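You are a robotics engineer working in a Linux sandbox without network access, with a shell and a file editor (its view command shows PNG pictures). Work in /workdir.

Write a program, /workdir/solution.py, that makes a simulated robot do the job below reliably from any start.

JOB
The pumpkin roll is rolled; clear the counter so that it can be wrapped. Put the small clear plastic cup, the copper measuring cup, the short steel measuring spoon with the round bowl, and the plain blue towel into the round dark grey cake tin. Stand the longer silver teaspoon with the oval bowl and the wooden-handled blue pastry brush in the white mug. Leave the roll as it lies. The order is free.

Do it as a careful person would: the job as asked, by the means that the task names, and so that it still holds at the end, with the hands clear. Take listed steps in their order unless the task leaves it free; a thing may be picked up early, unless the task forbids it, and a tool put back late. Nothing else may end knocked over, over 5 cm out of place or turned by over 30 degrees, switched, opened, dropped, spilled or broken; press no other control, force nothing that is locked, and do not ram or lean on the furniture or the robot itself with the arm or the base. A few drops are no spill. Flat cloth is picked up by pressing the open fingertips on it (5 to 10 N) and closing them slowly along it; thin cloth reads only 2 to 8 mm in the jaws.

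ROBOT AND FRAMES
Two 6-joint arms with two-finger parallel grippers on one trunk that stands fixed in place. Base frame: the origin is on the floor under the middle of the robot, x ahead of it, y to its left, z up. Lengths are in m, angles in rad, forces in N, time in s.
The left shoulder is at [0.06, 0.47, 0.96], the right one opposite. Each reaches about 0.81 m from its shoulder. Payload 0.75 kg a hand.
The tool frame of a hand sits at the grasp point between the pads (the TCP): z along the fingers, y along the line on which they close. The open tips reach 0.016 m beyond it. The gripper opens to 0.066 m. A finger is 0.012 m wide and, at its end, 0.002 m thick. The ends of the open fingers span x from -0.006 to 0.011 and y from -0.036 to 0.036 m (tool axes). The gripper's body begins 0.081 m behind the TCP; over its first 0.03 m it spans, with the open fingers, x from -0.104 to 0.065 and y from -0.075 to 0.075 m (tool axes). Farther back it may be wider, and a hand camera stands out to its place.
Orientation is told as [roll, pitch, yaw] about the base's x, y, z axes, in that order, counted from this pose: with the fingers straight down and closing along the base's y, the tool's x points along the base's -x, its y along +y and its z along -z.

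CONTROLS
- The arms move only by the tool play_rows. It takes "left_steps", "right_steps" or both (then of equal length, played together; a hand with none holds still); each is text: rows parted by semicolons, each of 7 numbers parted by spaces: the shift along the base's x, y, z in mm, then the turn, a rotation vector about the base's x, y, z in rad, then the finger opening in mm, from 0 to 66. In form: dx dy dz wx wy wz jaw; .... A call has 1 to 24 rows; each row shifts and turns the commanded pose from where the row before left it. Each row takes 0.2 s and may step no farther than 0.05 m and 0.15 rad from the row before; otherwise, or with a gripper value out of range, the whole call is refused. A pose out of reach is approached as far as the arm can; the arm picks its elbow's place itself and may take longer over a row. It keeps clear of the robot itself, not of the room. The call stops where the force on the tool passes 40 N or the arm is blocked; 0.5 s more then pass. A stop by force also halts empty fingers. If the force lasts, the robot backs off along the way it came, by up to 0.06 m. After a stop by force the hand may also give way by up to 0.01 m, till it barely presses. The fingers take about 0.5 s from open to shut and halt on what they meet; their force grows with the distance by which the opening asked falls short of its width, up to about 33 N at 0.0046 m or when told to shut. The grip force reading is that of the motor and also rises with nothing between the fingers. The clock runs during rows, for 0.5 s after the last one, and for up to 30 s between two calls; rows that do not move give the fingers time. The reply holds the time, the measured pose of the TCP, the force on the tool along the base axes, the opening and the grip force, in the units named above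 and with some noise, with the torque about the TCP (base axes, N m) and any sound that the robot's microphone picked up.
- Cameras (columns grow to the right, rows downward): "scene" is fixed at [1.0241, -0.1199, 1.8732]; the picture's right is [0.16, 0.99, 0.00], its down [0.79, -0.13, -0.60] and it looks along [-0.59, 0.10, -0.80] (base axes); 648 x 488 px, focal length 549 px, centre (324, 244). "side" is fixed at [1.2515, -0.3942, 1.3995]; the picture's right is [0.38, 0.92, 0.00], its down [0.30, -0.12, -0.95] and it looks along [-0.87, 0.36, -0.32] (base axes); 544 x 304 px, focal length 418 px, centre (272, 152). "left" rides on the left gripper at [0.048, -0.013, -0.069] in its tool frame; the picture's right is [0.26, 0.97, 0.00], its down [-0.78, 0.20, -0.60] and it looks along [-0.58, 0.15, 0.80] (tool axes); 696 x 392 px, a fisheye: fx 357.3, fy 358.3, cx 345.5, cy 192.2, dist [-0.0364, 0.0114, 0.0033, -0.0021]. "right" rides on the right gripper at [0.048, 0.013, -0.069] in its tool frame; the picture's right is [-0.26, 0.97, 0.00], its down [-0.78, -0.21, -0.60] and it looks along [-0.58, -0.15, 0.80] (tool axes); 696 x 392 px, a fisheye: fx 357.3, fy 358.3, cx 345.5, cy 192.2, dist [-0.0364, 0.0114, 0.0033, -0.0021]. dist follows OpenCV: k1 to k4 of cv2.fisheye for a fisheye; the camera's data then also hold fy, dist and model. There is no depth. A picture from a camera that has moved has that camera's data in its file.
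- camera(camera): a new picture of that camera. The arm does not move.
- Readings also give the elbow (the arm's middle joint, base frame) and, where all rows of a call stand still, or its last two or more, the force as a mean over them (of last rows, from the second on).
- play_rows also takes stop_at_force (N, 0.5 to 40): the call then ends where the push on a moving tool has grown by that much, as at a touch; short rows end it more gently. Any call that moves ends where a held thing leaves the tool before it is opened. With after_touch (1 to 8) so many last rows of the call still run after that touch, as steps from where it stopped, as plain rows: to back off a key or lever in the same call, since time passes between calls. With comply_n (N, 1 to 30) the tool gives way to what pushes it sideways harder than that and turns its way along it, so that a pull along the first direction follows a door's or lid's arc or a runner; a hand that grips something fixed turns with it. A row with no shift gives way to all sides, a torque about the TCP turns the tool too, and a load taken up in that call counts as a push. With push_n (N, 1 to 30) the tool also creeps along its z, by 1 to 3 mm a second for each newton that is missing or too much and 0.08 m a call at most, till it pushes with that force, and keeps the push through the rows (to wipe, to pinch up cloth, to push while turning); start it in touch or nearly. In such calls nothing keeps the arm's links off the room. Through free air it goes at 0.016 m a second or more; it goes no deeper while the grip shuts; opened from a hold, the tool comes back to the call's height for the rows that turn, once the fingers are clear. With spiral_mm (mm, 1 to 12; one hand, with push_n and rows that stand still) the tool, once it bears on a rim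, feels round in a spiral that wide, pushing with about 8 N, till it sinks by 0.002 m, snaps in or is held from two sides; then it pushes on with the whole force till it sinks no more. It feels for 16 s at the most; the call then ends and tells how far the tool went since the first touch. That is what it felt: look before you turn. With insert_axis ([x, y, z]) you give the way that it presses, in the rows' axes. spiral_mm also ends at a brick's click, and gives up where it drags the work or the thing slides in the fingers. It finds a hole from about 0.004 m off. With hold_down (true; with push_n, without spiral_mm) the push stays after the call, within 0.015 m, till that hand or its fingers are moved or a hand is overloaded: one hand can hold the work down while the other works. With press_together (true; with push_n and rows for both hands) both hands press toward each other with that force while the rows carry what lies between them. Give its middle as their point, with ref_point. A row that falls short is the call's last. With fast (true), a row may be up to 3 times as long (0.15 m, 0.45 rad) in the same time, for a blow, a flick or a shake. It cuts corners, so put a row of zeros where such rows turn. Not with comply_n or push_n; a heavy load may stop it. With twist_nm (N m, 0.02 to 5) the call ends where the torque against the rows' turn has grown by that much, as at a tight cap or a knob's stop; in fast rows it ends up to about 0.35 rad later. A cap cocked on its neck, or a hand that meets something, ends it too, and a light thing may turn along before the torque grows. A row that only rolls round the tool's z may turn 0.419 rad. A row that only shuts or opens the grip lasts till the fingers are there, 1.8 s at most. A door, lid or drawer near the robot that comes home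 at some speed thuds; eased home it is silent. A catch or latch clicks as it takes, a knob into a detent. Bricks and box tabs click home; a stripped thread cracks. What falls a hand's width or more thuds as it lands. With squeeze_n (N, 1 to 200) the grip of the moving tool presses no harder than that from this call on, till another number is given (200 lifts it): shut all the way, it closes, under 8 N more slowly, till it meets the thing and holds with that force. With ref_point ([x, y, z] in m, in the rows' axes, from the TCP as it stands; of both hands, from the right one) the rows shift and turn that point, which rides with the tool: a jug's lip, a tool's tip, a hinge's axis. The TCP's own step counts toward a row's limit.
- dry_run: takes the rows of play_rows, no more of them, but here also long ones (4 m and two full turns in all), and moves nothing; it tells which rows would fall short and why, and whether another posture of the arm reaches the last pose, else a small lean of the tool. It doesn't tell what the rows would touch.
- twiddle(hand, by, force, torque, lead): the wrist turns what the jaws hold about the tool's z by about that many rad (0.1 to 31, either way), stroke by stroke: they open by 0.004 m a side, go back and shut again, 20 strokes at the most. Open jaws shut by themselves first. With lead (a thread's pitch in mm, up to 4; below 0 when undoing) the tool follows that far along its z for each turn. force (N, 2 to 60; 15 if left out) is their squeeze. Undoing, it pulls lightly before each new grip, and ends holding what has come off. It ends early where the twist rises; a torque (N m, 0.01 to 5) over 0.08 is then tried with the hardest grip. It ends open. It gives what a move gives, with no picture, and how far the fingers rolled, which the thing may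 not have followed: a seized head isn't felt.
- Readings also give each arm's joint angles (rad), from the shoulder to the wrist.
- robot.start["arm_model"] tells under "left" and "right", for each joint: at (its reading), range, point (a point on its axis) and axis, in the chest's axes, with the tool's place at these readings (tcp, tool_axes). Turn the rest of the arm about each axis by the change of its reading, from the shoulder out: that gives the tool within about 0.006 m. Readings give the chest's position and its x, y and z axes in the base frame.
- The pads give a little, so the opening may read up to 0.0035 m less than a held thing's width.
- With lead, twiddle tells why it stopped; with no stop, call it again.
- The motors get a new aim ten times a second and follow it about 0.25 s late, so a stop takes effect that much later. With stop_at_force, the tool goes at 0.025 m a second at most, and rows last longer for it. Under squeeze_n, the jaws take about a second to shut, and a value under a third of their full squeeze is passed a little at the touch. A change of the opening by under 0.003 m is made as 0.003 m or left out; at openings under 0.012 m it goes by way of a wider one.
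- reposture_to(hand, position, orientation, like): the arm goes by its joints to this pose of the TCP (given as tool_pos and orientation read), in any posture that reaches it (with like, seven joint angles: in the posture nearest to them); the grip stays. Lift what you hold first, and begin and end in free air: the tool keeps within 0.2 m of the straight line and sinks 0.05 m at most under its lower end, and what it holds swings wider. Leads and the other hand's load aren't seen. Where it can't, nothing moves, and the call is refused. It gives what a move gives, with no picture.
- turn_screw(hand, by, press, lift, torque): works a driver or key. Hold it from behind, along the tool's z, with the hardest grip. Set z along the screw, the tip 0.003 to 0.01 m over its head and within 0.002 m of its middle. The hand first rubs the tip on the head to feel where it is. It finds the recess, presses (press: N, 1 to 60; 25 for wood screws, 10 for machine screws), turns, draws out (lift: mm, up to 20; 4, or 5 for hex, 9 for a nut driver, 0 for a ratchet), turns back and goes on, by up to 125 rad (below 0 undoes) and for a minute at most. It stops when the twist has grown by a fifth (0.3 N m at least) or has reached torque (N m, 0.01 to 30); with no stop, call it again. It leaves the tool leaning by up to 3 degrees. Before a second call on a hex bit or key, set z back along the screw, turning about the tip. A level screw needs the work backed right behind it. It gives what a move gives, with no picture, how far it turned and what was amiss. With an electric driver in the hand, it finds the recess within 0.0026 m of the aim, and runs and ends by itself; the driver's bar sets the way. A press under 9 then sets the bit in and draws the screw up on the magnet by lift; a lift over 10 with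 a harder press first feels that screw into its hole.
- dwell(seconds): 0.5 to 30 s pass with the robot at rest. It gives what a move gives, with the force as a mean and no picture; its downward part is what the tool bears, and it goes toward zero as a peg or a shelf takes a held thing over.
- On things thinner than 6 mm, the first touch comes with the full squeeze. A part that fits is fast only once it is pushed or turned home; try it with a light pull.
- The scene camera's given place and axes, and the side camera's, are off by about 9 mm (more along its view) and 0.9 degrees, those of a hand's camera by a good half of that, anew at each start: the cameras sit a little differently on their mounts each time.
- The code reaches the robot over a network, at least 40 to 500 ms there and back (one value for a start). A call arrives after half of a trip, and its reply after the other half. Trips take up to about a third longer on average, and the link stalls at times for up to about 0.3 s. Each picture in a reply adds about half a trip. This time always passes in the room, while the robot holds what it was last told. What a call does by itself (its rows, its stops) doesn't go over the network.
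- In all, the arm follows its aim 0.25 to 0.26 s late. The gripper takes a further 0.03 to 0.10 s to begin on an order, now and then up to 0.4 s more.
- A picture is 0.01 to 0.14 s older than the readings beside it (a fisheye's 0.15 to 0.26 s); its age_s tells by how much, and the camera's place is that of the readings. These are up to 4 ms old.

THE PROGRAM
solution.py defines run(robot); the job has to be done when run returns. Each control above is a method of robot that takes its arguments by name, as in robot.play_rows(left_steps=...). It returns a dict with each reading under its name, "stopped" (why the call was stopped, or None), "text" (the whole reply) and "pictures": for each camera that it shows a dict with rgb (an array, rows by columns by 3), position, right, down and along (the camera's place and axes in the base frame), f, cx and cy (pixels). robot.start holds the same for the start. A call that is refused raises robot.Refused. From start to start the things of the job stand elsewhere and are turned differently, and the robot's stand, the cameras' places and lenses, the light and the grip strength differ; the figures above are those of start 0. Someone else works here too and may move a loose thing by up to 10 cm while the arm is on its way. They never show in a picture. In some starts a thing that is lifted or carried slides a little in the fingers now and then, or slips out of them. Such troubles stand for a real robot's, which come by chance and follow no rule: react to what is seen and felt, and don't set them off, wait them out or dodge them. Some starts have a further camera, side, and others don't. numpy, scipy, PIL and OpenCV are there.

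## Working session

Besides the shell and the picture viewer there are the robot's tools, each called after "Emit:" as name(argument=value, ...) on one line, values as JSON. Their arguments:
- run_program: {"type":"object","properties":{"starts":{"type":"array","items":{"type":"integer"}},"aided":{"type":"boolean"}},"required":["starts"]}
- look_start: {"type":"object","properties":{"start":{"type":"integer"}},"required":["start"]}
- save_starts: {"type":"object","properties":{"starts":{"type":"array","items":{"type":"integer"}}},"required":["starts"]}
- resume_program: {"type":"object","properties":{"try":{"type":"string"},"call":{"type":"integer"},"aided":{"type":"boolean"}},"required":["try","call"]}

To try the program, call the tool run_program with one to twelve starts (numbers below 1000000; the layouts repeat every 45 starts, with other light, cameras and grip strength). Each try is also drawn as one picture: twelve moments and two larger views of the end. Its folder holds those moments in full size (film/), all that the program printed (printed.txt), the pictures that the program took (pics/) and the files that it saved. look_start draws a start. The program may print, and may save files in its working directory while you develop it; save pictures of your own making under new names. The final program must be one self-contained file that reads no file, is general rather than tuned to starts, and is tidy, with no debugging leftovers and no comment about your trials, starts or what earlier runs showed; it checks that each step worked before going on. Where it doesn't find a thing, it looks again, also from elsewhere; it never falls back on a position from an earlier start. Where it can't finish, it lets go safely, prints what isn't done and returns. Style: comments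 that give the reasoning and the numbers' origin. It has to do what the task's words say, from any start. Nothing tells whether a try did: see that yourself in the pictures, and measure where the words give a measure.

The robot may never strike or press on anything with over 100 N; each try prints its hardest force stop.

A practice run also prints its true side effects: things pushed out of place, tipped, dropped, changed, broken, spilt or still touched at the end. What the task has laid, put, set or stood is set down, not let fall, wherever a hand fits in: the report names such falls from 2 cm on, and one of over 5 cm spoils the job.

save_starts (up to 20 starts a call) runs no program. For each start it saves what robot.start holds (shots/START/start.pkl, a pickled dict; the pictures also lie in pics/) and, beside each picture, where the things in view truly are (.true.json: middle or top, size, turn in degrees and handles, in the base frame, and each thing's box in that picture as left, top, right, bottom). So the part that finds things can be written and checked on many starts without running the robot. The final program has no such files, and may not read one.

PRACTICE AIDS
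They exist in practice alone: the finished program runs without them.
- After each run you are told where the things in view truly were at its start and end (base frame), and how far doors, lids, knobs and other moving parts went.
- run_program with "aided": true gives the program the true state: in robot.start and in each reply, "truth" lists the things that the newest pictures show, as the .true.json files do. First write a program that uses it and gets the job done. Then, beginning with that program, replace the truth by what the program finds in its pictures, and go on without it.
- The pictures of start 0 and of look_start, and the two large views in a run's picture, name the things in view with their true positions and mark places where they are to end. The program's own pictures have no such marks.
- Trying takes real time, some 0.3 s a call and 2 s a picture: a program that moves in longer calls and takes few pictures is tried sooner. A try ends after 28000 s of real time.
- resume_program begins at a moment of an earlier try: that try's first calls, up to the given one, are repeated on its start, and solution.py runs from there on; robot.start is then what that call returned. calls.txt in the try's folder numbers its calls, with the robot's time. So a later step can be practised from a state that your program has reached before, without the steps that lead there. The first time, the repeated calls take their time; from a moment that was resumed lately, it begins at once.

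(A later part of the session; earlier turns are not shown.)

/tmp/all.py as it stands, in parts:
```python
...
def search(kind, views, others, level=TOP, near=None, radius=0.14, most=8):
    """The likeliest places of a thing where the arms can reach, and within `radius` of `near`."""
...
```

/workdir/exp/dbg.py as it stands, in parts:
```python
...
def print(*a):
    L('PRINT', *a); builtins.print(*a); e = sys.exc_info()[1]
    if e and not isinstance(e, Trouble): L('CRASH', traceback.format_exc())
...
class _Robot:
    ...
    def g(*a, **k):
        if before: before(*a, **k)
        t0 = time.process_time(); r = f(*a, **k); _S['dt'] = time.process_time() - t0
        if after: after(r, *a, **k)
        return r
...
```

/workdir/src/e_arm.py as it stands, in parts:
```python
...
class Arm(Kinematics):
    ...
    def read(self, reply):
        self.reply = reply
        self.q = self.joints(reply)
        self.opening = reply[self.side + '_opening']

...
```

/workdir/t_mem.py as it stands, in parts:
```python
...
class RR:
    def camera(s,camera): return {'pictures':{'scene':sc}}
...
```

Emit:
run_program(starts=[139,140,141,142,143,144,146,147], aided=true)

```text
start 139: the program ran to its end; ended at 485 s after 260 calls; force stops 0; side effects: none; picture: runs/043_start139/film.png
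truly, at the start (base frame, m): small clear cup middle [0.545, 0.167, 0.936], turned 132.0 degrees; cake tin middle [0.455, 0.35, 0.947], turned 90.0 degrees; copper measuring cup middle [0.568, 0.129, 0.925], turned 78.0 degrees; steel measuring spoon middle [0.45, 0.184, 0.917], turned 90.0 degrees; plain tea towel middle [0.469, 0.56, 0.912], its own corners [[0.571, 0.479, 0.91], [0.572, 0.485, 0.912], [0.564, 0.483, 0.914], [0.562, 0.481, 0.916]], 26% lying open; teaspoon middle [0.35, 0.13, 0.917], turned -180.0 degrees; mug middle [0.578, -0.095, 0.957], turned -95.0 degrees; pastry brush middle [0.435, 0.028, 0.916], turned -15.0 degrees; stand mixer speed dial middle [0.575, -0.617, 1.198], turned to 0.0 degrees (shut 0.0, open 120.0); dial middle [0.51, -0.26, 0.958], turned to 0.0 degrees (shut 0.0, open 355.0); kitchen timer middle [0.51, -0.26, 0.927], turned 100.0 degrees; kitchen scale middle [0.59, -0.41, 0.919], turned 90.0 degrees; stand mixer head middle [0.649, -0.69, 1.196], turned to -0.0 degrees (shut 0.0, open 50.0); stand mixer middle [0.66, -0.69, 1.022], turned 90.0 degrees; left sink cover middle [0.57, 0.357, 0.903], turned 90.0 degrees
truly, at the end (base frame, m): small clear cup middle [0.519, 0.332, 0.935], turned 175.0 degrees; cake tin middle [0.455, 0.35, 0.947], turned 90.0 degrees; copper measuring cup middle [0.438, 0.387, 0.929], turned -104.0 degrees; steel measuring spoon middle [0.427, 0.313, 0.917], turned -29.0 degrees; plain tea towel middle [0.452, 0.344, 0.939], its own corners [[0.503, 0.366, 0.914], [0.496, 0.364, 0.914], [0.498, 0.375, 0.915], [0.467, 0.388, 0.916]], 11% lying open; teaspoon middle [0.579, -0.093, 0.978], turned 118.0 degrees; mug middle [0.578, -0.095, 0.957], turned -95.0 degrees; pastry brush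 middle [0.564, -0.093, 1.013], turned 53.0 degrees; dial middle [0.51, -0.26, 0.958], turned to 0.0 degrees (shut 0.0, open 355.0); stand mixer speed dial middle [0.575, -0.617, 1.198], turned to 0.0 degrees (shut 0.0, open 120.0); kitchen timer middle [0.51, -0.26, 0.927], turned 100.0 degrees; kitchen scale middle [0.59, -0.41, 0.919], turned 90.0 degrees; left sink cover middle [0.57, 0.357, 0.903], turned 90.0 degrees; pumpkin roll middle [0.48, 0.731, 0.945]; right sink cover middle [0.57, 0.653, 0.903], turned 90.0 degrees
truly, parts that move: stand mixer speed dial turns from 0 (shut) to 120 (open) degrees: 0 at the start, 0 to 0 on the way, 0 at the end; dial turns from 0 (shut) to 355 (open) degrees: 0 at the start, 0 to 0 on the way, 0 at the end; stand mixer head turns from 0 (shut) to 50 (open) degrees: -0 at the start, -0 to -0 on the way, -0 at the end; kitchen scale tare button slides from 0 (shut) to 2 (open) mm: -0 at the start, -0 to -0 on the way, -0 at the end
The counter is cleared.

start 140: the program ran to its end; ended at 489 s after 276 calls; force stops 0; side effects: none; picture: runs/043_start140/film.png
truly, at the start (base frame, m): small clear cup middle [0.545, 0.067, 0.936], turned 132.0 degrees; cake tin middle [0.455, 0.25, 0.947], turned 90.0 degrees; copper measuring cup middle [0.568, 0.029, 0.925], turned 78.0 degrees; steel measuring spoon middle [0.45, 0.084, 0.917], turned 90.0 degrees; plain tea towel middle [0.469, 0.46, 0.912], its own corners [[0.571, 0.379, 0.91], [0.572, 0.385, 0.912], [0.564, 0.383, 0.914], [0.562, 0.381, 0.916]], 26% lying open; teaspoon middle [0.353, 0.056, 0.917], turned 41.0 degrees; mug middle [0.555, -0.172, 0.957], turned -9.0 degrees; pastry brush middle [0.38, -0.04, 0.916],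 turned 180.0 degrees; dial middle [0.51, -0.36, 0.958], turned to 0.0 degrees (shut 0.0, open 355.0); kitchen timer middle [0.51, -0.36, 0.927], turned 100.0 degrees; kitchen scale middle [0.59, -0.51, 0.919], turned 90.0 degrees; left sink cover middle [0.57, 0.257, 0.903], turned 90.0 degrees; kitchen scale tare button middle [0.676, -0.455, 0.929], slid to -0.0 (shut 0.0, open 0.002)
truly, at the end (base frame, m): small clear cup middle [0.516, 0.206, 0.934], turned -178.0 degrees; cake tin middle [0.455, 0.25, 0.947], turned 90.0 degrees; copper measuring cup middle [0.469, 0.293, 0.929], turned -156.0 degrees; steel measuring spoon middle [0.44, 0.227, 0.918], turned 43.0 degrees; plain tea towel middle [0.448, 0.251, 0.94], its own corners [[0.43, 0.158, 0.915], [0.427, 0.159, 0.916], [0.425, 0.16, 0.918], [0.419, 0.163, 0.919]], 13% lying open; teaspoon middle [0.556, -0.148, 0.984], turned -127.0 degrees; mug middle [0.555, -0.172, 0.957], turned -9.0 degrees; pastry brush middle [0.566, -0.182, 1.009], turned 165.0 degrees; dial middle [0.51, -0.36, 0.958], turned to 0.0 degrees (shut 0.0, open 355.0); kitchen timer middle [0.51, -0.36, 0.927], turned 100.0 degrees; pumpkin roll middle [0.48, 0.631, 0.945]; right sink cover middle [0.57, 0.553, 0.903], turned 90.0 degrees; kitchen scale middle [0.59, -0.51, 0.919], turned 90.0 degrees; left sink cover middle [0.57, 0.257, 0.903], turned 90.0 degrees
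truly, parts that move: dial turns from 0 (shut) to 355 (open) degrees: 0 at the start, 0 to 0 on the way, 0 at the end; kitchen scale tare button slides from 0 (shut) to 2 (open) mm: -0 at the start, -0 to -0 on the way, -0 at the end; stand mixer speed dial turns from 0 (shut) to 120 (open) degrees: 0 at the start, 0 to 0 on the way, 0 at the end; tap lever turns from 0 (shut) to 55 (open) degrees: 0 at the start, 0 to 0 on the way, 0 at the end
the left arm stopped: stopped in row 14 (left hand): the held thing left the tool; the commanded pose is now the measured one
The counter is cleared.

start 141: the program ran to its end; ended at 678 s after 331 calls; force stops 0; side effects: clear cup was dropped, not set down; small clear cup was let fall 10 cm into its place; picture: runs/043_start141/film.png
truly, at the start (base frame, m): small clear cup middle [0.595, 0.017, 0.936], turned 132.0 degrees; cake tin middle [0.505, 0.2, 0.947], turned 90.0 degrees; copper measuring cup middle [0.618, -0.021, 0.925], turned 78.0 degrees; steel measuring spoon middle [0.5, 0.034, 0.917], turned 90.0 degrees; plain tea towel middle [0.519, 0.41, 0.912], its own corners [[0.621, 0.329, 0.91], [0.622, 0.335, 0.912], [0.614, 0.333, 0.914], [0.612, 0.331, 0.916]], 26% lying open; teaspoon middle [0.44, -0.041, 0.917], turned -177.0 degrees; mug middle [0.654, -0.218, 0.957], turned -66.0 degrees; pastry brush middle [0.43, -0.09, 0.916], turned 180.0 degrees; pumpkin roll middle [0.53, 0.581, 0.945]; steel handled bowl middle [0.478, 0.75, 0.984], turned -110.0 degrees; right sink cover middle [0.62, 0.503, 0.903], turned 90.0 degrees
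truly, at the end (base frame, m): small clear cup middle [0.57, 0.171, 0.939], turned 80.0 degrees; cake tin middle [0.505, 0.2, 0.947], turned 90.0 degrees; copper measuring cup middle [0.484, 0.149, 0.929], turned 2.0 degrees; steel measuring spoon middle [0.51, 0.235, 0.917], turned -140.0 degrees; plain tea towel middle [0.5, 0.195, 0.935], its own corners [[0.565, 0.144, 0.928], [0.562, 0.153, 0.94], [0.556, 0.155, 0.947], [0.562, 0.154, 0.955]], 12% lying open; teaspoon middle [0.675, -0.199, 0.985], turned -164.0 degrees; mug middle [0.654, -0.218, 0.957], turned -66.0 degrees; pastry brush middle [0.677, -0.209, 1.008], turned 170.0 degrees; dial middle [0.56, -0.41, 0.958], turned to 0.0 degrees (shut 0.0, open 355.0); kitchen timer middle [0.56, -0.41, 0.927], turned 100.0 degrees; pumpkin roll middle [0.53, 0.581, 0.945]; right sink cover middle [0.62, 0.503, 0.903], turned 90.0 degrees; steel handled bowl middle [0.478, 0.75, 0.984], turned -110.0 degrees; kitchen scale middle [0.64, -0.56, 0.919], turned 90.0 degrees
truly, parts that move: dial turns from 0 (shut) to 355 (open) degrees: 0 at the start, 0 to 0 on the way, 0 at the end; kitchen scale tare button slides from 0 (shut) to 2 (open) mm: -0 at the start, -0 to -0 on the way, -0 at the end; tap lever turns from 0 (shut) to 55 (open) degrees: 0 at the start, 0 to 0 on the way, 0 at the end
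the left arm stopped: stopped in row 11 (left hand): the held thing left the tool; the commanded pose is now the measured one
the right arm stopped: stopped in row 6 (right hand): the held thing left the tool; the commanded pose is now the measured one
The counter is cleared.

start 142: the program ran to its end; ended at 595 s after 296 calls; force stops 0; side effects: none; picture: runs/043_start142/film.png
truly, at the start (base frame, m): small clear cup middle [0.545, 0.067, 0.936], turned 132.0 degrees; cake tin middle [0.455, 0.25, 0.947], turned 90.0 degrees; copper measuring cup middle [0.568, 0.029, 0.925], turned 78.0 degrees; steel measuring spoon middle [0.45, 0.084, 0.917], turned 90.0 degrees; plain tea towel middle [0.469, 0.46, 0.912], its own corners [[0.571, 0.379, 0.91], [0.572, 0.385, 0.912], [0.564, 0.383, 0.914], [0.562, 0.381, 0.916]], 26% lying open; teaspoon middle [0.35, 0.03, 0.917], turned -180.0 degrees; mug middle [0.509, -0.213, 0.957], turned 10.0 degrees; pastry brush middle [0.38, -0.04, 0.916], turned 180.0 degrees; dial middle [0.51, -0.36, 0.958], turned to 0.0 degrees (shut 0.0, open 355.0); pumpkin roll middle [0.48, 0.631, 0.945]; kitchen timer middle [0.51, -0.36, 0.927], turned 100.0 degrees; kitchen scale middle [0.59, -0.51, 0.919], turned 90.0 degrees; right sink cover middle [0.57, 0.553, 0.903], turned 90.0 degrees; steel handled bowl middle [0.428, 0.8, 0.984], turned -110.0 degrees; left sink cover middle [0.57, 0.257, 0.903], turned 90.0 degrees; kitchen scale tare button middle [0.676, -0.455, 0.929], slid to -0.0 (shut 0.0, open 0.002)
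truly, at the end (base frame, m): small clear cup middle [0.513, 0.207, 0.934], turned 174.0 degrees; cake tin middle [0.455, 0.25, 0.947], turned 90.0 degrees; copper measuring cup middle [0.456, 0.281, 0.929], turned -139.0 degrees; steel measuring spoon middle [0.411, 0.248, 0.921], turned -75.0 degrees; plain tea towel middle [0.461, 0.245, 0.94], its own corners [[0.534, 0.197, 0.951], [0.533, 0.202, 0.96], [0.529, 0.2, 0.969], [0.528, 0.197, 0.97]], 12% lying open; teaspoon middle [0.506, -0.197, 0.983], turned -124.0 degrees; mug middle [0.509, -0.213, 0.957], turned 10.0 degrees; pastry brush middle [0.501, -0.187, 1.009], turned -117.0 degrees; dial middle [0.51, -0.36, 0.958], turned to 0.0 degrees (shut 0.0, open 355.0); kitchen timer middle [0.51, -0.36, 0.927], turned 100.0 degrees; pumpkin roll middle [0.48, 0.631, 0.945]; right sink cover middle [0.57, 0.553, 0.903], turned 90.0 degrees; kitchen scale middle [0.59, -0.51, 0.919], turned 90.0 degrees; left sink cover middle [0.57, 0.257, 0.903], turned 90.0 degrees
truly, parts that move: dial turns from 0 (shut) to 355 (open) degrees: 0 at the start, 0 to 0 on the way, 0 at the end; kitchen scale tare button slides from 0 (shut) to 2 (open) mm: -0 at the start, -0 to -0 on the way, -0 at the end; stand mixer speed dial turns from 0 (shut) to 120 (open) degrees: 0 at the start, 0 to 0 on the way, 0 at the end; tap lever turns from 0 (shut) to 55 (open) degrees: 0 at the start, 0 to 0 on the way, 0 at the end
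The counter is cleared.

start 143: the program ran to its end; ended at 655 s after 339 calls; force stops 0; side effects: none; picture: runs/043_start143/film.png
truly, at the start (base frame, m): small clear cup middle [0.545, 0.117, 0.936], turned 132.0 degrees; cake tin middle [0.455, 0.3, 0.947], turned 90.0 degrees; copper measuring cup middle [0.568, 0.079, 0.925], turned 78.0 degrees; steel measuring spoon middle [0.45, 0.134, 0.917], turned 90.0 degrees; plain tea towel middle [0.469, 0.51, 0.912], its own corners [[0.571, 0.429, 0.91], [0.572, 0.435, 0.912], [0.564, 0.433, 0.914], [0.562, 0.431, 0.916]], 26% lying open; teaspoon middle [0.345, 0.086, 0.917], turned -34.0 degrees; mug middle [0.56, -0.154, 0.957], turned -139.0 degrees; pastry brush middle [0.47, -0.024, 0.916], turned 176.0 degrees; dial middle [0.51, -0.31, 0.958], turned to 0.0 degrees (shut 0.0, open 355.0); stand mixer speed dial middle [0.575, -0.667, 1.198], turned to 0.0 degrees (shut 0.0, open 120.0); kitchen timer middle [0.51, -0.31, 0.927], turned 100.0 degrees; kitchen scale middle [0.59, -0.46, 0.919], turned 90.0 degrees; left sink cover middle [0.57, 0.307, 0.903], turned 90.0 degrees; stand mixer head middle [0.649, -0.74, 1.196], turned to -0.0 degrees (shut 0.0, open 50.0); kitchen scale tare button middle [0.676, -0.405, 0.929], slid to -0.0 (shut 0.0, open 0.002)
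truly, at the end (base frame, m): small clear cup middle [0.458, 0.228, 0.933], turned 50.0 degrees; cake tin middle [0.455, 0.3, 0.947], turned 90.0 degrees; copper measuring cup middle [0.479, 0.339, 0.929], turned 178.0 degrees; steel measuring spoon middle [0.413, 0.315, 0.917], turned 108.0 degrees; plain tea towel middle [0.45, 0.303, 0.936], its own corners [[0.367, 0.336, 0.915], [0.365, 0.329, 0.916], [0.368, 0.331, 0.918], [0.368, 0.335, 0.92]], 14% lying open; teaspoon middle [0.599, -0.135, 0.983], turned -176.0 degrees; mug middle [0.56, -0.154, 0.957], turned -139.0 degrees; pastry brush middle [0.552, -0.17, 1.018], turned 60.0 degrees; dial middle [0.51, -0.31, 0.958], turned to 0.0 degrees (shut 0.0, open 355.0); kitchen timer middle [0.51, -0.31, 0.927], turned 100.0 degrees; pumpkin roll middle [0.48, 0.681, 0.945]; kitchen scale middle [0.59, -0.46, 0.919], turned 90.0 degrees; left sink cover middle [0.57, 0.307, 0.903], turned 90.0 degrees; right sink cover middle [0.57, 0.603, 0.903], turned 90.0 degrees; kitchen scale tare button middle [0.676, -0.405, 0.929], slid to -0.0 (shut 0.0, open 0.002)
truly, parts that move: dial turns from 0 (shut) to 355 (open) degrees: 0 at the start, 0 to 0 on the way, 0 at the end; stand mixer speed dial turns from 0 (shut) to 120 (open) degrees: 0 at the start, 0 to 0 on the way, 0 at the end; stand mixer head turns from 0 (shut) to 50 (open) degrees: -0 at the start, -0 to -0 on the way, -0 at the end; kitchen scale tare button slides from 0 (shut) to 2 (open) mm: -0 at the start, -0 to -0 on the way, -0 at the end; tap lever turns from 0 (shut) to 55 (open) degrees: 0 at the start, 0 to 0 on the way, 0 at the end
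the fingers missed the measuring spoon
The counter is cleared.

start 144: the program ran to its end; ended at 602 s after 292 calls; force stops 0; side effects: none; picture: runs/043_start144/film.png
truly, at the start (base frame, m): small clear cup middle [0.545, 0.067, 0.936], turned 132.0 degrees; cake tin middle [0.455, 0.25, 0.947], turned 90.0 degrees; copper measuring cup middle [0.568, 0.029, 0.925], turned 78.0 degrees; steel measuring spoon middle [0.45, 0.084, 0.917], turned 90.0 degrees; plain tea towel middle [0.469, 0.46, 0.912], its own corners [[0.571, 0.379, 0.91], [0.572, 0.385, 0.912], [0.564, 0.383, 0.914], [0.562, 0.381, 0.916]], 26% lying open; teaspoon middle [0.344, 0.056, 0.917], turned -37.0 degrees; mug middle [0.601, -0.149, 0.957], turned 9.0 degrees; pastry brush middle [0.38, -0.04, 0.916], turned 180.0 degrees; dial middle [0.51, -0.36, 0.958], turned to 0.0 degrees (shut 0.0, open 355.0); kitchen timer middle [0.51, -0.36, 0.927], turned 100.0 degrees; stand mixer speed dial middle [0.575, -0.717, 1.198], turned to 0.0 degrees (shut 0.0, open 120.0); kitchen scale middle [0.59, -0.51, 0.919], turned 90.0 degrees; kitchen scale tare button middle [0.676, -0.455, 0.929], slid to -0.0 (shut 0.0, open 0.002); left sink cover middle [0.57, 0.257, 0.903], turned 90.0 degrees
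truly, at the end (base frame, m): small clear cup middle [0.521, 0.219, 0.934], turned -176.0 degrees; cake tin middle [0.455, 0.25, 0.947], turned 90.0 degrees; copper measuring cup middle [0.467, 0.293, 0.929], turned -155.0 degrees; steel measuring spoon middle [0.416, 0.23, 0.917], turned -57.0 degrees; plain tea towel middle [0.439, 0.245, 0.933], its own corners [[0.489, 0.16, 0.914], [0.497, 0.165, 0.914], [0.498, 0.166, 0.917], [0.496, 0.164, 0.918]], 11% lying open; teaspoon middle [0.604, -0.131, 0.985], turned -120.0 degrees; mug middle [0.601, -0.149, 0.957], turned 9.0 degrees; pastry brush middle [0.614, -0.151, 1.008], turned -174.0 degrees; dial middle [0.51, -0.36, 0.958], turned to 0.0 degrees (shut 0.0, open 355.0); kitchen timer middle [0.51, -0.36, 0.927], turned 100.0 degrees; pumpkin roll middle [0.48, 0.631, 0.945]; right sink cover middle [0.57, 0.553, 0.903], turned 90.0 degrees; kitchen scale middle [0.59, -0.51, 0.919], turned 90.0 degrees; left sink cover middle [0.57, 0.257, 0.903], turned 90.0 degrees
truly, parts that move: dial turns from 0 (shut) to 355 (open) degrees: 0 at the start, 0 to 0 on the way, 0 at the end; stand mixer speed dial turns from 0 (shut) to 120 (open) degrees: 0 at the start, 0 to 0 on the way, 0 at the end; kitchen scale tare button slides from 0 (shut) to 2 (open) mm: -0 at the start, -0 to -0 on the way, -0 at the end; tap lever turns from 0 (shut) to 55 (open) degrees: 0 at the start, 0 to 0 on the way, 0 at the end
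The counter is cleared.

start 146: the program ran to its end; ended at 655 s after 308 calls; force stops 0; side effects: none; picture: runs/043_start146/film.png
truly, at the start (base frame, m): small clear cup middle [0.595, 0.167, 0.936], turned 132.0 degrees; cake tin middle [0.505, 0.35, 0.947], turned 90.0 degrees; copper measuring cup middle [0.618, 0.129, 0.925], turned 78.0 degrees; steel measuring spoon middle [0.5, 0.184, 0.917], turned 90.0 degrees; plain tea towel middle [0.519, 0.56, 0.912], its own corners [[0.621, 0.479, 0.91], [0.622, 0.485, 0.912], [0.614, 0.483, 0.914], [0.612, 0.481, 0.916]], 26% lying open; teaspoon middle [0.395, 0.168, 0.917], turned -144.0 degrees; mug middle [0.6, -0.135, 0.957], turned -131.0 degrees; pastry brush middle [0.461, 0.055, 0.916], turned 16.0 degrees; stand mixer speed dial middle [0.625, -0.617, 1.198], turned to 0.0 degrees (shut 0.0, open 120.0); dial middle [0.56, -0.26, 0.958], turned to 0.0 degrees (shut 0.0, open 355.0); kitchen timer middle [0.56, -0.26, 0.927], turned 100.0 degrees; kitchen scale middle [0.64, -0.41, 0.919], turned 90.0 degrees
truly, at the end (base frame, m): small clear cup middle [0.57, 0.327, 0.935], turned -169.0 degrees; cake tin middle [0.505, 0.35, 0.947], turned 90.0 degrees; copper measuring cup middle [0.505, 0.399, 0.929], turned -157.0 degrees; steel measuring spoon middle [0.481, 0.351, 0.917], turned 19.0 degrees; plain tea towel middle [0.515, 0.35, 0.94], its own corners [[0.591, 0.309, 0.918], [0.594, 0.317, 0.925], [0.591, 0.31, 0.932], [0.586, 0.3, 0.938]], 13% lying open; teaspoon middle [0.617, -0.094, 0.985], turned -73.0 degrees; mug middle [0.6, -0.135, 0.957], turned -131.0 degrees; pastry brush middle [0.584, -0.141, 1.017], turned 32.0 degrees; dial middle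 [0.56, -0.26, 0.958], turned to 0.0 degrees (shut 0.0, open 355.0); kitchen timer middle [0.56, -0.26, 0.927], turned 100.0 degrees; stand mixer speed dial middle [0.625, -0.617, 1.198], turned to 0.0 degrees (shut 0.0, open 120.0); left sink cover middle [0.62, 0.357, 0.903], turned 90.0 degrees; kitchen scale middle [0.64, -0.41, 0.919], turned 90.0 degrees
truly, parts that move: stand mixer speed dial turns from 0 (shut) to 120 (open) degrees: 0 at the start, 0 to 0 on the way, 0 at the end; dial turns from 0 (shut) to 355 (open) degrees: 0 at the start, 0 to 0 on the way, 0 at the end; kitchen scale tare button slides from 0 (shut) to 2 (open) mm: -0 at the start, -0 to -0 on the way, -0 at the end; tap lever turns from 0 (shut) to 55 (open) degrees: 0 at the start, 0 to 0 on the way, 0 at the end
The counter is cleared.

start 147: the program ran to its end; ended at 753 s after 371 calls; force stops 0; side effects: none; picture: runs/043_start147/film.png
truly, at the start (base frame, m): small clear cup middle [0.595, 0.117, 0.936], turned 132.0 degrees; cake tin middle [0.505, 0.3, 0.947], turned 90.0 degrees; copper measuring cup middle [0.618, 0.079, 0.925], turned 78.0 degrees; steel measuring spoon middle [0.5, 0.134, 0.917], turned 90.0 degrees; plain tea towel middle [0.519, 0.51, 0.912], its own corners [[0.621, 0.429, 0.91], [0.622, 0.435, 0.912], [0.614, 0.433, 0.914], [0.612, 0.431, 0.916]], 26% lying open; teaspoon middle [0.4, 0.08, 0.917], turned -180.0 degrees; mug middle [0.644, -0.109, 0.957], turned -98.0 degrees; pastry brush middle [0.461, 0.02, 0.916], turned 173.0 degrees; dial middle [0.56, -0.31, 0.958], turned to 0.0 degrees (shut 0.0, open 355.0); stand mixer speed dial middle [0.625, -0.667, 1.198], turned to 0.0 degrees (shut 0.0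, open 120.0); kitchen timer middle [0.56, -0.31, 0.927], turned 100.0 degrees; kitchen scale middle [0.64, -0.46, 0.919], turned 90.0 degrees
truly, at the end (base frame, m): small clear cup middle [0.573, 0.28, 0.938], turned 177.0 degrees; cake tin middle [0.505, 0.3, 0.947], turned 90.0 degrees; copper measuring cup middle [0.496, 0.251, 0.929], turned 13.0 degrees; steel measuring spoon middle [0.5, 0.33, 0.917], turned -128.0 degrees; plain tea towel middle [0.498, 0.305, 0.935], its own corners [[0.442, 0.255, 0.915], [0.449, 0.259, 0.917], [0.445, 0.265, 0.918], [0.486, 0.213, 0.935]], 12% lying open; teaspoon middle [0.661, -0.078, 0.98], turned -152.0 degrees; mug middle [0.644, -0.109, 0.957], turned -98.0 degrees; pastry brush middle [0.634, -0.117, 1.021], turned 41.0 degrees; dial middle [0.56, -0.31, 0.958], turned to 0.0 degrees (shut 0.0, open 355.0); kitchen timer middle [0.56, -0.31, 0.927], turned 100.0 degrees; pumpkin roll middle [0.53, 0.681, 0.945]; stand mixer speed dial middle [0.625, -0.667, 1.198], turned to 0.0 degrees (shut 0.0, open 120.0); kitchen scale middle [0.64, -0.46, 0.919], turned 90.0 degrees; left sink cover middle [0.62, 0.307, 0.903], turned 90.0 degrees
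truly, parts that move: dial turns from 0 (shut) to 355 (open) degrees: 0 at the start, 0 to 0 on the way, 0 at the end; stand mixer speed dial turns from 0 (shut) to 120 (open) degrees: 0 at the start, 0 to 0 on the way, 0 at the end; kitchen scale tare button slides from 0 (shut) to 2 (open) mm: -0 at the start, -0 to -0 on the way, -0 at the end
the right arm stopped: stopped in row 6 (right hand): the held thing left the tool; the commanded pose is now the measured one
the left arm stopped: stopped in row 15 (left hand): the held thing left the tool; the commanded pose is now the measured one
The counter is cleared.
```

```bash
cd /workdir; grep -l CRASH runs/043*/out.txt; sed -n 10,50p runs/043_start141/out.txt | cut -c1-420; sed -n 60,100p runs/043_start141/calls.txt | cut -c1-200
```

```text
[ 50   99s]   search 15 clear cup [587.   21.  929.7] yaw 263 rest 5 sc 0.69 seen 2.53 ['0.25', '0.21'] TRUE@50 [595.  17. 936.] {'yaw': 132.0, 'tilt': 79} 2s
[ 50   99s]   search 15 clear cup [587.   21.  929.7] yaw 263 rest 5 sc 0.69 seen 2.53 ['0.25', '0.20'] TRUE@50 [595.  17. 936.] {'yaw': 132.0, 'tilt': 79} 2s
[ 50   99s]   towel (array([511.9, 415.3, 910. ]), 311.04) [0.519, 0.41, 0.912]
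[ 50   99s]   check 1 cake :0.42/0.37/2 mug:0.45/0.49/0 pastr:0.34/0.45/2 coppe:0.28/0.42/1 teasp:0.44/0.44/3 measu:0.42/0.41/1 clear:0.39/0.42/1
[ 50   99s] === stow clear cup
[ 50   99s] locate clear cup
[ 57  139s]   search 3 clear cup [586.5  21.  929.7] yaw 266 rest 5 sc 0.63 seen 1.82 ['0.06'] TRUE@57 [595.  17. 936.] {'yaw': 132.0, 'tilt': 79} 1s
[ 57  139s]   check 3 cake :0.39/0.30/1 mug:0.45/0.49/0 pastr:0.36/1.16/1 coppe:0.51/1.81/0 teasp:0.59/1.25/3 measu:0.58/1.32/0 clear:0.63/1.83/0
[ 57  139s] direct 7.4 ('left', 'tilt 42 roll 8 cost 5.9 open 66', 'x 0.000', 'drop', 'tilt 31 roll 6 cost 1.4 open 65') 1s
[ 63  152s]   check 2 cake :x mug:0.45/0.49/0 pastr:0.33/0.45/2 coppe:0.45/0.82/2 teasp:0.39/0.44/3 measu:0.40/0.41/0 clear:0.38/0.67/1
[ 65  157s]   reach miss [0.9 0.5 3.3] turn [-0.1 -0.1 -0.1] F [ 4.2 -4.6  6.8]
[ 66  159s]   shut opening 48.6 grip 7.1
[ 69  164s]   lifted opening 48.3
[ 69  164s]   drop tilt 31 roll 6 cost 1.3 open 65 [544.9 169.1 945.2] lean 18 end 1
[ 70  169s] STOPPED stopped in row 11 (left hand): the held thing left the tool; the commanded pose is now the measured one time: 168.8 left_tool_pos: [0.5492, 0.1645, 1.0437] left_orientation: [0.126, -0.585, -0.822] left_force: [1.4, -1.4, 0.4] left_ft_torque: [-0.03, 0.05, -0.01] left_opening: 0.0186 left_grasp_force: 0.0 left_joint angles: [0.548, 0.374, 0.0, 1.227, 0.033, 0.946, -0.248] left_elbow: [0.201, 0.384
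[ 70  169s] SOUND thud
[ 70  169s] PRINT the left arm stopped: stopped in row 11 (left hand): the held thing left the tool; the commanded pose is now the measured one
[ 70  169s]   let go at opening 18.6
[ 71  170s] === stow clear cup
[ 71  170s] locate clear cup
[ 74  174s]   search 1 clear cup [ 843.  -178.5  929.8] yaw 103 rest 2 sc 0.23 seen 0.43 ['0.20', '0.16'] TRUE@74 [551. 179. 940.] {'yaw': 44.0, 'tilt': 79} 1s
[ 81  187s]   search 3 clear cup [614.3 163.5 929.6] yaw 31 rest 6 sc 0.11 seen 0.41 ['0.03'] TRUE@81 [551. 179. 940.] {'yaw': 44.0, 'tilt': 79} 1s
[ 81  187s]   search 3 clear cup [545.  182.  933.7] yaw 200 rest 5 sc 0.64 seen 2.09 ['0.13'] TRUE@81 [551. 179. 940.] {'yaw': 44.0, 'tilt': 79} 0s
[ 81  187s]   check 3 cake :0.40/0.84/1 mug:0.45/0.49/0 pastr:0.30/0.96/1 coppe:0.31/0.42/1 teasp:0.42/1.10/0 measu:0.35/1.39/1 clear:0.00/0.00/8
[ 81  187s] direct 4.4 ('left', 'tilt 16 roll 8 cost 2.5 open 66', 'x 0.000', 'drop', 'tilt 15 roll 7 cost 2.0 open 59') 1s
[ 86  195s]   check 2 cake :0.36/0.45/0 mug:0.45/0.49/0 pastr:0.33/0.45/2 coppe:0.42/1.20/2 teasp:0.43/0.44/1 measu:0.40/0.41/1 clear:0.00/0.00/8
[ 88  200s]   reach miss [1.  1.8 2.2] turn [ 0.1 -0.3 -0. ] F [ 4.8 -2.2  6.1]
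[ 89  202s]   shut opening 41.9 grip 6.4
[ 92  208s]   lifted opening 41.3
[ 92  208s]   drop tilt 16 roll 8 cost 1.9 open 59 [540.2 184.7 942.4] lean 10 end 1
[ 94  210s]   check 1 cake :0.38/0.33/1 mug:0.45/0.49/0 pastr:0.33/0.45/2 coppe:0.31/0.42/1 teasp:0.43/0.44/1 measu:0.41/0.41/2
[ 98  216s]   reach miss [ 0.1  1.6 -2.1] turn [ 0.1  0.2 -0. ] F [ 3.9 -3.   7.4]
[ 98  216s]   let go at opening 41.3
[105  225s]   search 2 clear cup [546.5 176.  933.8] yaw 186 rest 8 sc 0.57 seen 1.06 ['0.12'] TRUE@105 [553. 170. 939.] {'yaw': 84.0, 'tilt': 80} 0s
[105  225s] === stow copper cup
[105  225s] locate copper cup
[112  237s]   search 3 copper cup [610.5 -27.5 925. ] yaw 77 rest 0 sc 0.60 seen 2.17 [] TRUE@112 [618. -21. 925.] {'yaw': 78.0, 'tilt': 180} 0s
[112  237s]   check 3 cake :x mug:0.45/0.49/0 pastr:0.34/0.45/3 coppe:0.60/2.17/0 teasp:0.58/0.81/3 measu:0.58/1.32/1
[112  237s] direct 9.7 ('left', 'tilt 53 roll 4 cost 4.5 open 66', 'x 0.000', 'drop', 'tilt 28 roll 2 cost 5.1 open 66') 1s
[117  247s]   check 2 cake :x mug:0.45/0.49/0 pastr:0.34/0.45/2 coppe:0.33/0.65/2 teasp:0.39/0.44/1 measu:0.37/0.41/2
[119  251s]   reach miss [-0.2  1.4  3.3] turn [ 0.   0.2 -0. ] F [ 9.  -8.2  7.4]
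60 150.3 s play_rows
61 151.8 s dwell
62 152.1 s camera
63 152.4 s camera
64 155.0 s play_rows
65 156.9 s play_rows
66 159.3 s play_rows
67 160.8 s play_rows
68 162.4 s play_rows
69 164.5 s play_rows
70 168.8 s play_rows
71 170.1 s play_rows
72 171.1 s reposture_to
73 174.4 s play_rows
74 174.7 s camera
75 179.1 s play_rows
76 180.7 s dwell
77 180.9 s camera
78 185.8 s play_rows
79 187.3 s dwell
80 187.6 s camera
81 187.9 s camera
82 191.4 s play_rows
83 193.5 s play_rows
84 195.1 s dwell
85 195.4 s camera
86 195.8 s camera
87 198.0 s play_rows
88 199.8 s play_rows
89 202.3 s play_rows
90 204.0 s play_rows
91 205.6 s play_rows
92 207.6 s play_rows
93 209.5 s play_rows
94 209.7 s camera
95 211.6 s play_rows
96 213.2 s play_rows
97 214.7 s play_rows
98 216.5 s play_rows
99 217.6 s play_rows
100 220.2 s play_rows
```

```bash
cd /workdir; ls runs/043_start141; cat > /tmp/a.py <<'E'
import glob,re
for f in sorted(glob.glob('runs/0[2-4]*/out.txt')):
    if int(f[5:8])<28: continue
    L=open(f).read().split('\n'); cur=''; lift=''; shut=''; g=''
    for i,l in enumerate(L):
        if '=== ' in l: cur=l.split('=== ')[1]; lift=''
        if 'direct ' in l or 'relay ' in l: g=(re.findall(r"tilt -?\d+ roll -?\d+ cost [\d.]+",l) or [''])[0]
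        if 'shut opening' in l: shut=l.split('opening')[1]; t0=int(re.search(r'(\d+)s\]',l).group(1))
        if 'lifted opening' in l: lift=l.split('opening')[1]
        if 'STOPPED' in l and 'left the tool' in l:
            side='left' if '(left hand)' in l else 'right'
            pos=re.search(side+r'_tool_pos: (\[.*?\])',l); op=re.search(side+r'_opening: ([\d.]+)',l)
            nxt=[x.split('opening')[1] for x in L[i:i+4] if 'let go' in x][:1]
            print(f[5:17],cur[5:20].ljust(15),g.ljust(26),'shut',shut,'lift',lift,'row',re.search(r'row (\d+)',l).group(1),'dt',int(re.search(r'(\d+)s\]',l).group(1))-t0,pos and pos.group(1),nxt,'thud' if 'SOUND' in L[i+1] else '')
E
python /tmp/a.py
```

```text
calls.txt
data.pkl
film
film.png
out.txt
pics
printed.txt
solution.py
030_start0/o  -0.002         tilt 25 roll -8 cost 4.1   shut  54.7 grip 6.1 lift  row 4 dt 4 [0.6097, 0.0716, 0.9461] [' 8.7'] 
030_start0/o  0              tilt 25 roll -8 cost 4.1   shut  55.5 grip 4.1 lift  row 4 dt 3 [0.607, 0.0726, 0.942] [' 46.0'] 
030_start0/o  -0.002         tilt 25 roll -8 cost 4.1   shut  54.3 grip 7.0 lift  40.7 row 5 dt 12 [0.6055, 0.0701, 0.9306] [' 11.4'] 
030_start0/o  -0.002         tilt 25 roll -8 cost 4.1   shut  54.0 grip 6.6 lift  row 5 dt 6 [0.591, 0.0832, 0.9791] [' 3.0'] 
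030_start0/o  -0.002         tilt 25 roll -8 cost 4.1   shut  54.0 grip 4.8 lift  row 4 dt 3 [0.6062, 0.0812, 0.9372] [' 16.7'] 
030_start24/  0              tilt 18 roll -7 cost 3.1   shut  54.9 grip 5.6 lift  row 6 dt 5 [0.6003, 0.1406, 0.9831] [' 0.0'] 
030_start24/  0              tilt 18 roll -7 cost 3.1   shut  54.3 grip 5.0 lift  row 5 dt 5 [0.597, 0.1344, 0.9772] [' 0.0'] 
030_start24/  -0.002         tilt 18 roll -7 cost 3.1   shut  55.4 grip 3.8 lift  row 7 dt 6 [0.5945, 0.1424, 0.9884] [' 21.3'] 
030_start24/  -0.002         tilt 18 roll -7 cost 3.1   shut  55.4 grip 6.4 lift  47.1 row 6 dt 6 [0.5567, 0.1363, 1.0013] [' 19.5'] 
030_start6/o clear cup       tilt 44 roll 13 cost 8.2   shut  48.3 grip 6.5 lift  48.3 row 9 dt 6 [0.5425, 0.1815, 1.0871] [' 20.6'] thud
030_start6/o  -0.002         tilt 44 roll 13 cost 8.2   shut  52.8 grip 4.9 lift  row 4 dt 2 [0.6039, -0.0206, 0.9504] [' 45.8'] 
033_start26/                 tilt 22 roll 0 cost 0.7    shut  15.7 grip 21.5 lift  row 15 dt 86 [0.5201, 0.4585, 0.9288] [] 
033_start28/                 tilt 23 roll 0 cost 1.3    shut  16.5 grip 33.2 lift  row 14 dt 99 [0.5246, 0.5315, 0.9289] [] 
033_start33/                 tilt 12 roll 0 cost 0.4    shut  17.4 grip 33.3 lift  row 15 dt 73 [0.4759, 0.4713, 0.9284] [] 
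033_start33/                 tilt 12 roll 0 cost 0.4    shut  17.4 grip 33.3 lift  row 15 dt 92 [0.4795, 0.4728, 0.9285] [] 
033_start39/ clear cup       tilt 22 roll -8 cost 3.5   shut  45.6 grip 8.0 lift  45.2 row 7 dt 8 [0.4798, 0.2118, 1.0982] [' 0.0'] thud
034_start21/                                            shut  17.3 grip 28.6 lift  row 16 dt 143 [0.6066, 0.411, 0.9296] [] 
034_start39/                 tilt 3 roll 0 cost 0.7     shut  17.9 grip 32.6 lift  row 15 dt 78 [0.4761, 0.4655, 0.9285] [] 
034_start6/o copper cup      tilt 51 roll 6 cost 3.6    shut  53.6 grip 6.7 lift  53.2 row 5 dt 14 [0.4786, 0.1482, 0.9879] [' 13.3'] 
034_start6/o                 tilt 11 roll 0 cost 0.4    shut  17.1 grip 29.7 lift  row 15 dt 97 [0.5225, 0.4078, 0.9295] [] 
035_start30/ teaspoon        tilt 9 roll 0 cost 0.2     shut  4.7 grip 30.1 lift  row 4 dt 2 [0.4461, 0.146, 0.9428] [' 27.0'] 
036_start102 copper cup      tilt 45 roll 0 cost 2.3    shut  55.9 grip 5.6 lift  row 4 dt 2 [0.6135, 0.0865, 0.9385] [] 
036_start111 copper cup                                 shut  23.1 grip 28.2 lift  row 7 dt 6 None [' 0.0'] 
037_start105 clear cup       tilt 45 roll 7 cost 6.0    shut  47.1 grip 6.1 lift  46.8 row 7 dt 9 [0.4974, 0.107, 1.0653] [' 0.0'] thud
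037_start106                 tilt 30 roll 0 cost 0.6    shut  15.5 grip 28.8 lift  row 14 dt 117 [0.5276, 0.4661, 0.9289] [] 
039_start117                 tilt 15 roll 0 cost 0.4    shut  17.0 grip 26.3 lift  row 15 dt 107 [0.4693, 0.563, 0.9286] [] 
039_start118 clear cup       tilt 26 roll -8 cost 4.4   shut  46.8 grip 6.6 lift  46.5 row 6 dt 9 [0.5513, 0.2255, 1.0658] [' 0.0'] 
039_start118 teaspoon        tilt 2 roll 0 cost 0.9     shut  7.1 grip 22.9 lift  row 6 dt 5 [0.4373, 0.0792, 0.9748] [' 0.0'] 
039_start119 copper cup      tilt 50 roll 3 cost 3.9    shut  53.6 grip 6.0 lift  53.3 row 2 dt 19 [0.4719, 0.1551, 0.9609] [' 15.8'] 
040_start116 clear cup       tilt 38 roll 8 cost 5.6    shut  48.6 grip 8.3 lift  48.6 row 5 dt 17 [0.5485, 0.2148, 0.9474] [' 30.8'] 
040_start124 teaspoon        tilt 35 roll 3 cost 2.7    shut  7.9 grip 33.6 lift  7.9 row 1 dt 6 [0.5003, 0.0733, 1.0038] [' 0.0'] 
042_start127 measuring spoon tilt 17 roll 0 cost 1.2    shut  32.5 grip 33.1 lift  row 5 dt 5 [0.4956, 0.0634, 0.9866] [' 4.5'] 
042_start127 pastry brush    tilt 40 roll 0 cost 1.1    shut  16.5 grip 33.0 lift  16.5 row 4 dt 7 None [' 27.4'] 
042_start128 clear cup       tilt 23 roll -7 cost 3.8   shut  44.4 grip 6.1 lift  row 4 dt 5 [0.5337, 0.0816, 0.9731] [' 14.4'] 
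042_start128 pastry brush    tilt 8 roll 0 cost 0.8     shut  15.6 grip 32.7 lift  row 6 dt 6 None [' 26.9'] 
042_start137                 tilt 40 roll 0 cost 2.3    shut  16.5 grip 33.1 lift  row 15 dt 97 [0.5654, 0.5081, 0.9289] [] 
043_start140                 tilt 19 roll 0 cost 0.5    shut  15.5 grip 33.5 lift  row 14 dt 72 [0.4707, 0.4599, 0.9286] [] 
043_start141 clear cup       tilt 42 roll 8 cost 5.9    shut  48.6 grip 7.1 lift  48.3 row 11 dt 10 [0.5492, 0.1645, 1.0437] [' 18.6'] thud
043_start141 teaspoon        tilt 18 roll 0 cost 0.4    shut  7.0 grip 28.9 lift  row 6 dt 6 None [' 0.0'] 
043_start147 pastry brush    tilt 17 roll 0 cost 1.7    shut  16.3 grip 33.3 lift  row 6 dt 5 None [' 43.9'] 
043_start147                 tilt 23 roll 0 cost 2.5    shut  15.6 grip 33.0 lift  row 15 dt 112 [0.5229, 0.5139, 0.9284] [] 
```

```bash
cd /workdir; cat > solution.py <<'E'
def run(robot):
    def show(tag, r):
        print(tag, r['time'], r['left_tool_pos'], r['left_orientation'], r['left_opening'], r['left_grasp_force'], r['stopped'])
    show('start', robot.start)
    robot.camera(camera='left')
    for i in range(6):
        show('dwell', robot.dwell(seconds=2))
    robot.camera(camera='left')
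    for rows in ['0 0 15 0 0 0 0'] * 4 + ['0 25 0 0 0 0 0'] * 4:
        r = robot.play_rows(left_steps=rows)
        show('move', r)
        if r['stopped']: break
    robot.camera(camera='left')
E
```

```text
(no output)
```

Emit:
resume_program(try="043_start141", call=69, aided=true)

```text
start 141: the program ran to its end; ended at 190 s after 17 calls; force stops 0; side effects: clear cup was dropped, not set down; small clear cup was let fall 10 cm into its place; picture: runs/044_start141/film.png
truly, at the start (base frame, m): small clear cup middle [0.595, 0.017, 0.936], turned 132.0 degrees; cake tin middle [0.505, 0.2, 0.947], turned 90.0 degrees; copper measuring cup middle [0.618, -0.021, 0.925], turned 78.0 degrees; steel measuring spoon middle [0.5, 0.034, 0.917], turned 90.0 degrees; plain tea towel middle [0.519, 0.41, 0.912], its own corners [[0.621, 0.329, 0.91], [0.622, 0.335, 0.912], [0.614, 0.333, 0.914], [0.612, 0.331, 0.916]], 26% lying open; teaspoon middle [0.44, -0.041, 0.917], turned -177.0 degrees; mug middle [0.654, -0.218, 0.957], turned -66.0 degrees; pastry brush middle [0.43, -0.09, 0.916], turned 180.0 degrees; pumpkin roll middle [0.53, 0.581, 0.945]; steel handled bowl middle [0.478, 0.75, 0.984], turned -110.0 degrees; right sink cover middle [0.62, 0.503, 0.903], turned 90.0 degrees
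truly, at the end (base frame, m): small clear cup middle [0.627, 0.109, 0.926], turned -167.0 degrees; cake tin middle [0.505, 0.2, 0.947], turned 90.0 degrees; copper measuring cup middle [0.618, -0.021, 0.925], turned 78.0 degrees; steel measuring spoon middle [0.5, 0.034, 0.917], turned 90.0 degrees; plain tea towel middle [0.519, 0.41, 0.912], its own corners [[0.621, 0.329, 0.91], [0.622, 0.335, 0.912], [0.614, 0.333, 0.914], [0.612, 0.331, 0.916]], 26% lying open; teaspoon middle [0.44, -0.041, 0.917], turned -177.0 degrees; mug middle [0.654, -0.218, 0.957], turned -66.0 degrees; pastry brush middle [0.43, -0.09, 0.916], turned 180.0 degrees; left sink cover middle [0.62, 0.207, 0.903], turned 90.0 degrees; dial middle [0.56, -0.41, 0.958], turned to 0.0 degrees (shut 0.0, open 355.0); kitchen timer middle [0.56, -0.41, 0.927], turned 100.0 degrees; right sink cover middle [0.62, 0.503, 0.903], turned 90.0 degrees
truly, parts that move: dial turns from 0 (shut) to 355 (open) degrees: 0 at the start, 0 to 0 on the way, 0 at the end
start 164.5 [0.5836, 0.0115, 0.9963] [0.208, -0.761, -1.007] 0.0483 13.8 None
dwell 167.7 [0.5836, 0.0114, 0.9985] [0.209, -0.763, -1.009] 0.0483 13.5 None
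dwell 170.4 [0.5835, 0.0112, 0.9999] [0.211, -0.766, -1.01] 0.0483 13.5 None
dwell 173.1 [0.5832, 0.0111, 1.005] [0.213, -0.768, -1.012] 0.048 16.7 None
dwell 175.9 [0.5831, 0.011, 1.0068] [0.215, -0.77, -1.014] 0.048 17.5 None
dwell 178.6 [0.5831, 0.0108, 1.0084] [0.217, -0.773, -1.014] 0.048 17.0 None
dwell 181.3 [0.583, 0.0106, 1.0091] [0.217, -0.773, -1.014] 0.048 17.0 None
move 182.7 [0.5819, 0.0114, 1.0303] [0.22, -0.782, -1.017] 0.048 17.3 None
move 183.6 [0.581, 0.0115, 1.0573] [0.227, -0.799, -1.023] 0.048 16.7 None
move 184.6 [0.5817, 0.0107, 1.0697] [0.225, -0.797, -1.023] 0.048 17.2 None
move 185.5 [0.5805, 0.0116, 1.0828] [0.225, -0.797, -1.023] 0.048 16.9 None
move 186.4 [0.5859, 0.03, 1.0588] [0.204, -0.759, -1.005] 0.048 17.5 None
move 188.0 [0.5879, 0.0528, 1.0411] [0.192, -0.733, -0.996] 0.048 17.3 None
move 188.9 [0.5878, 0.0774, 1.0421] [0.192, -0.735, -0.997] 0.048 16.7 None
move 189.9 [0.5884, 0.1022, 1.0442] [0.19, -0.736, -0.997] 0.0422 0.1 None
```

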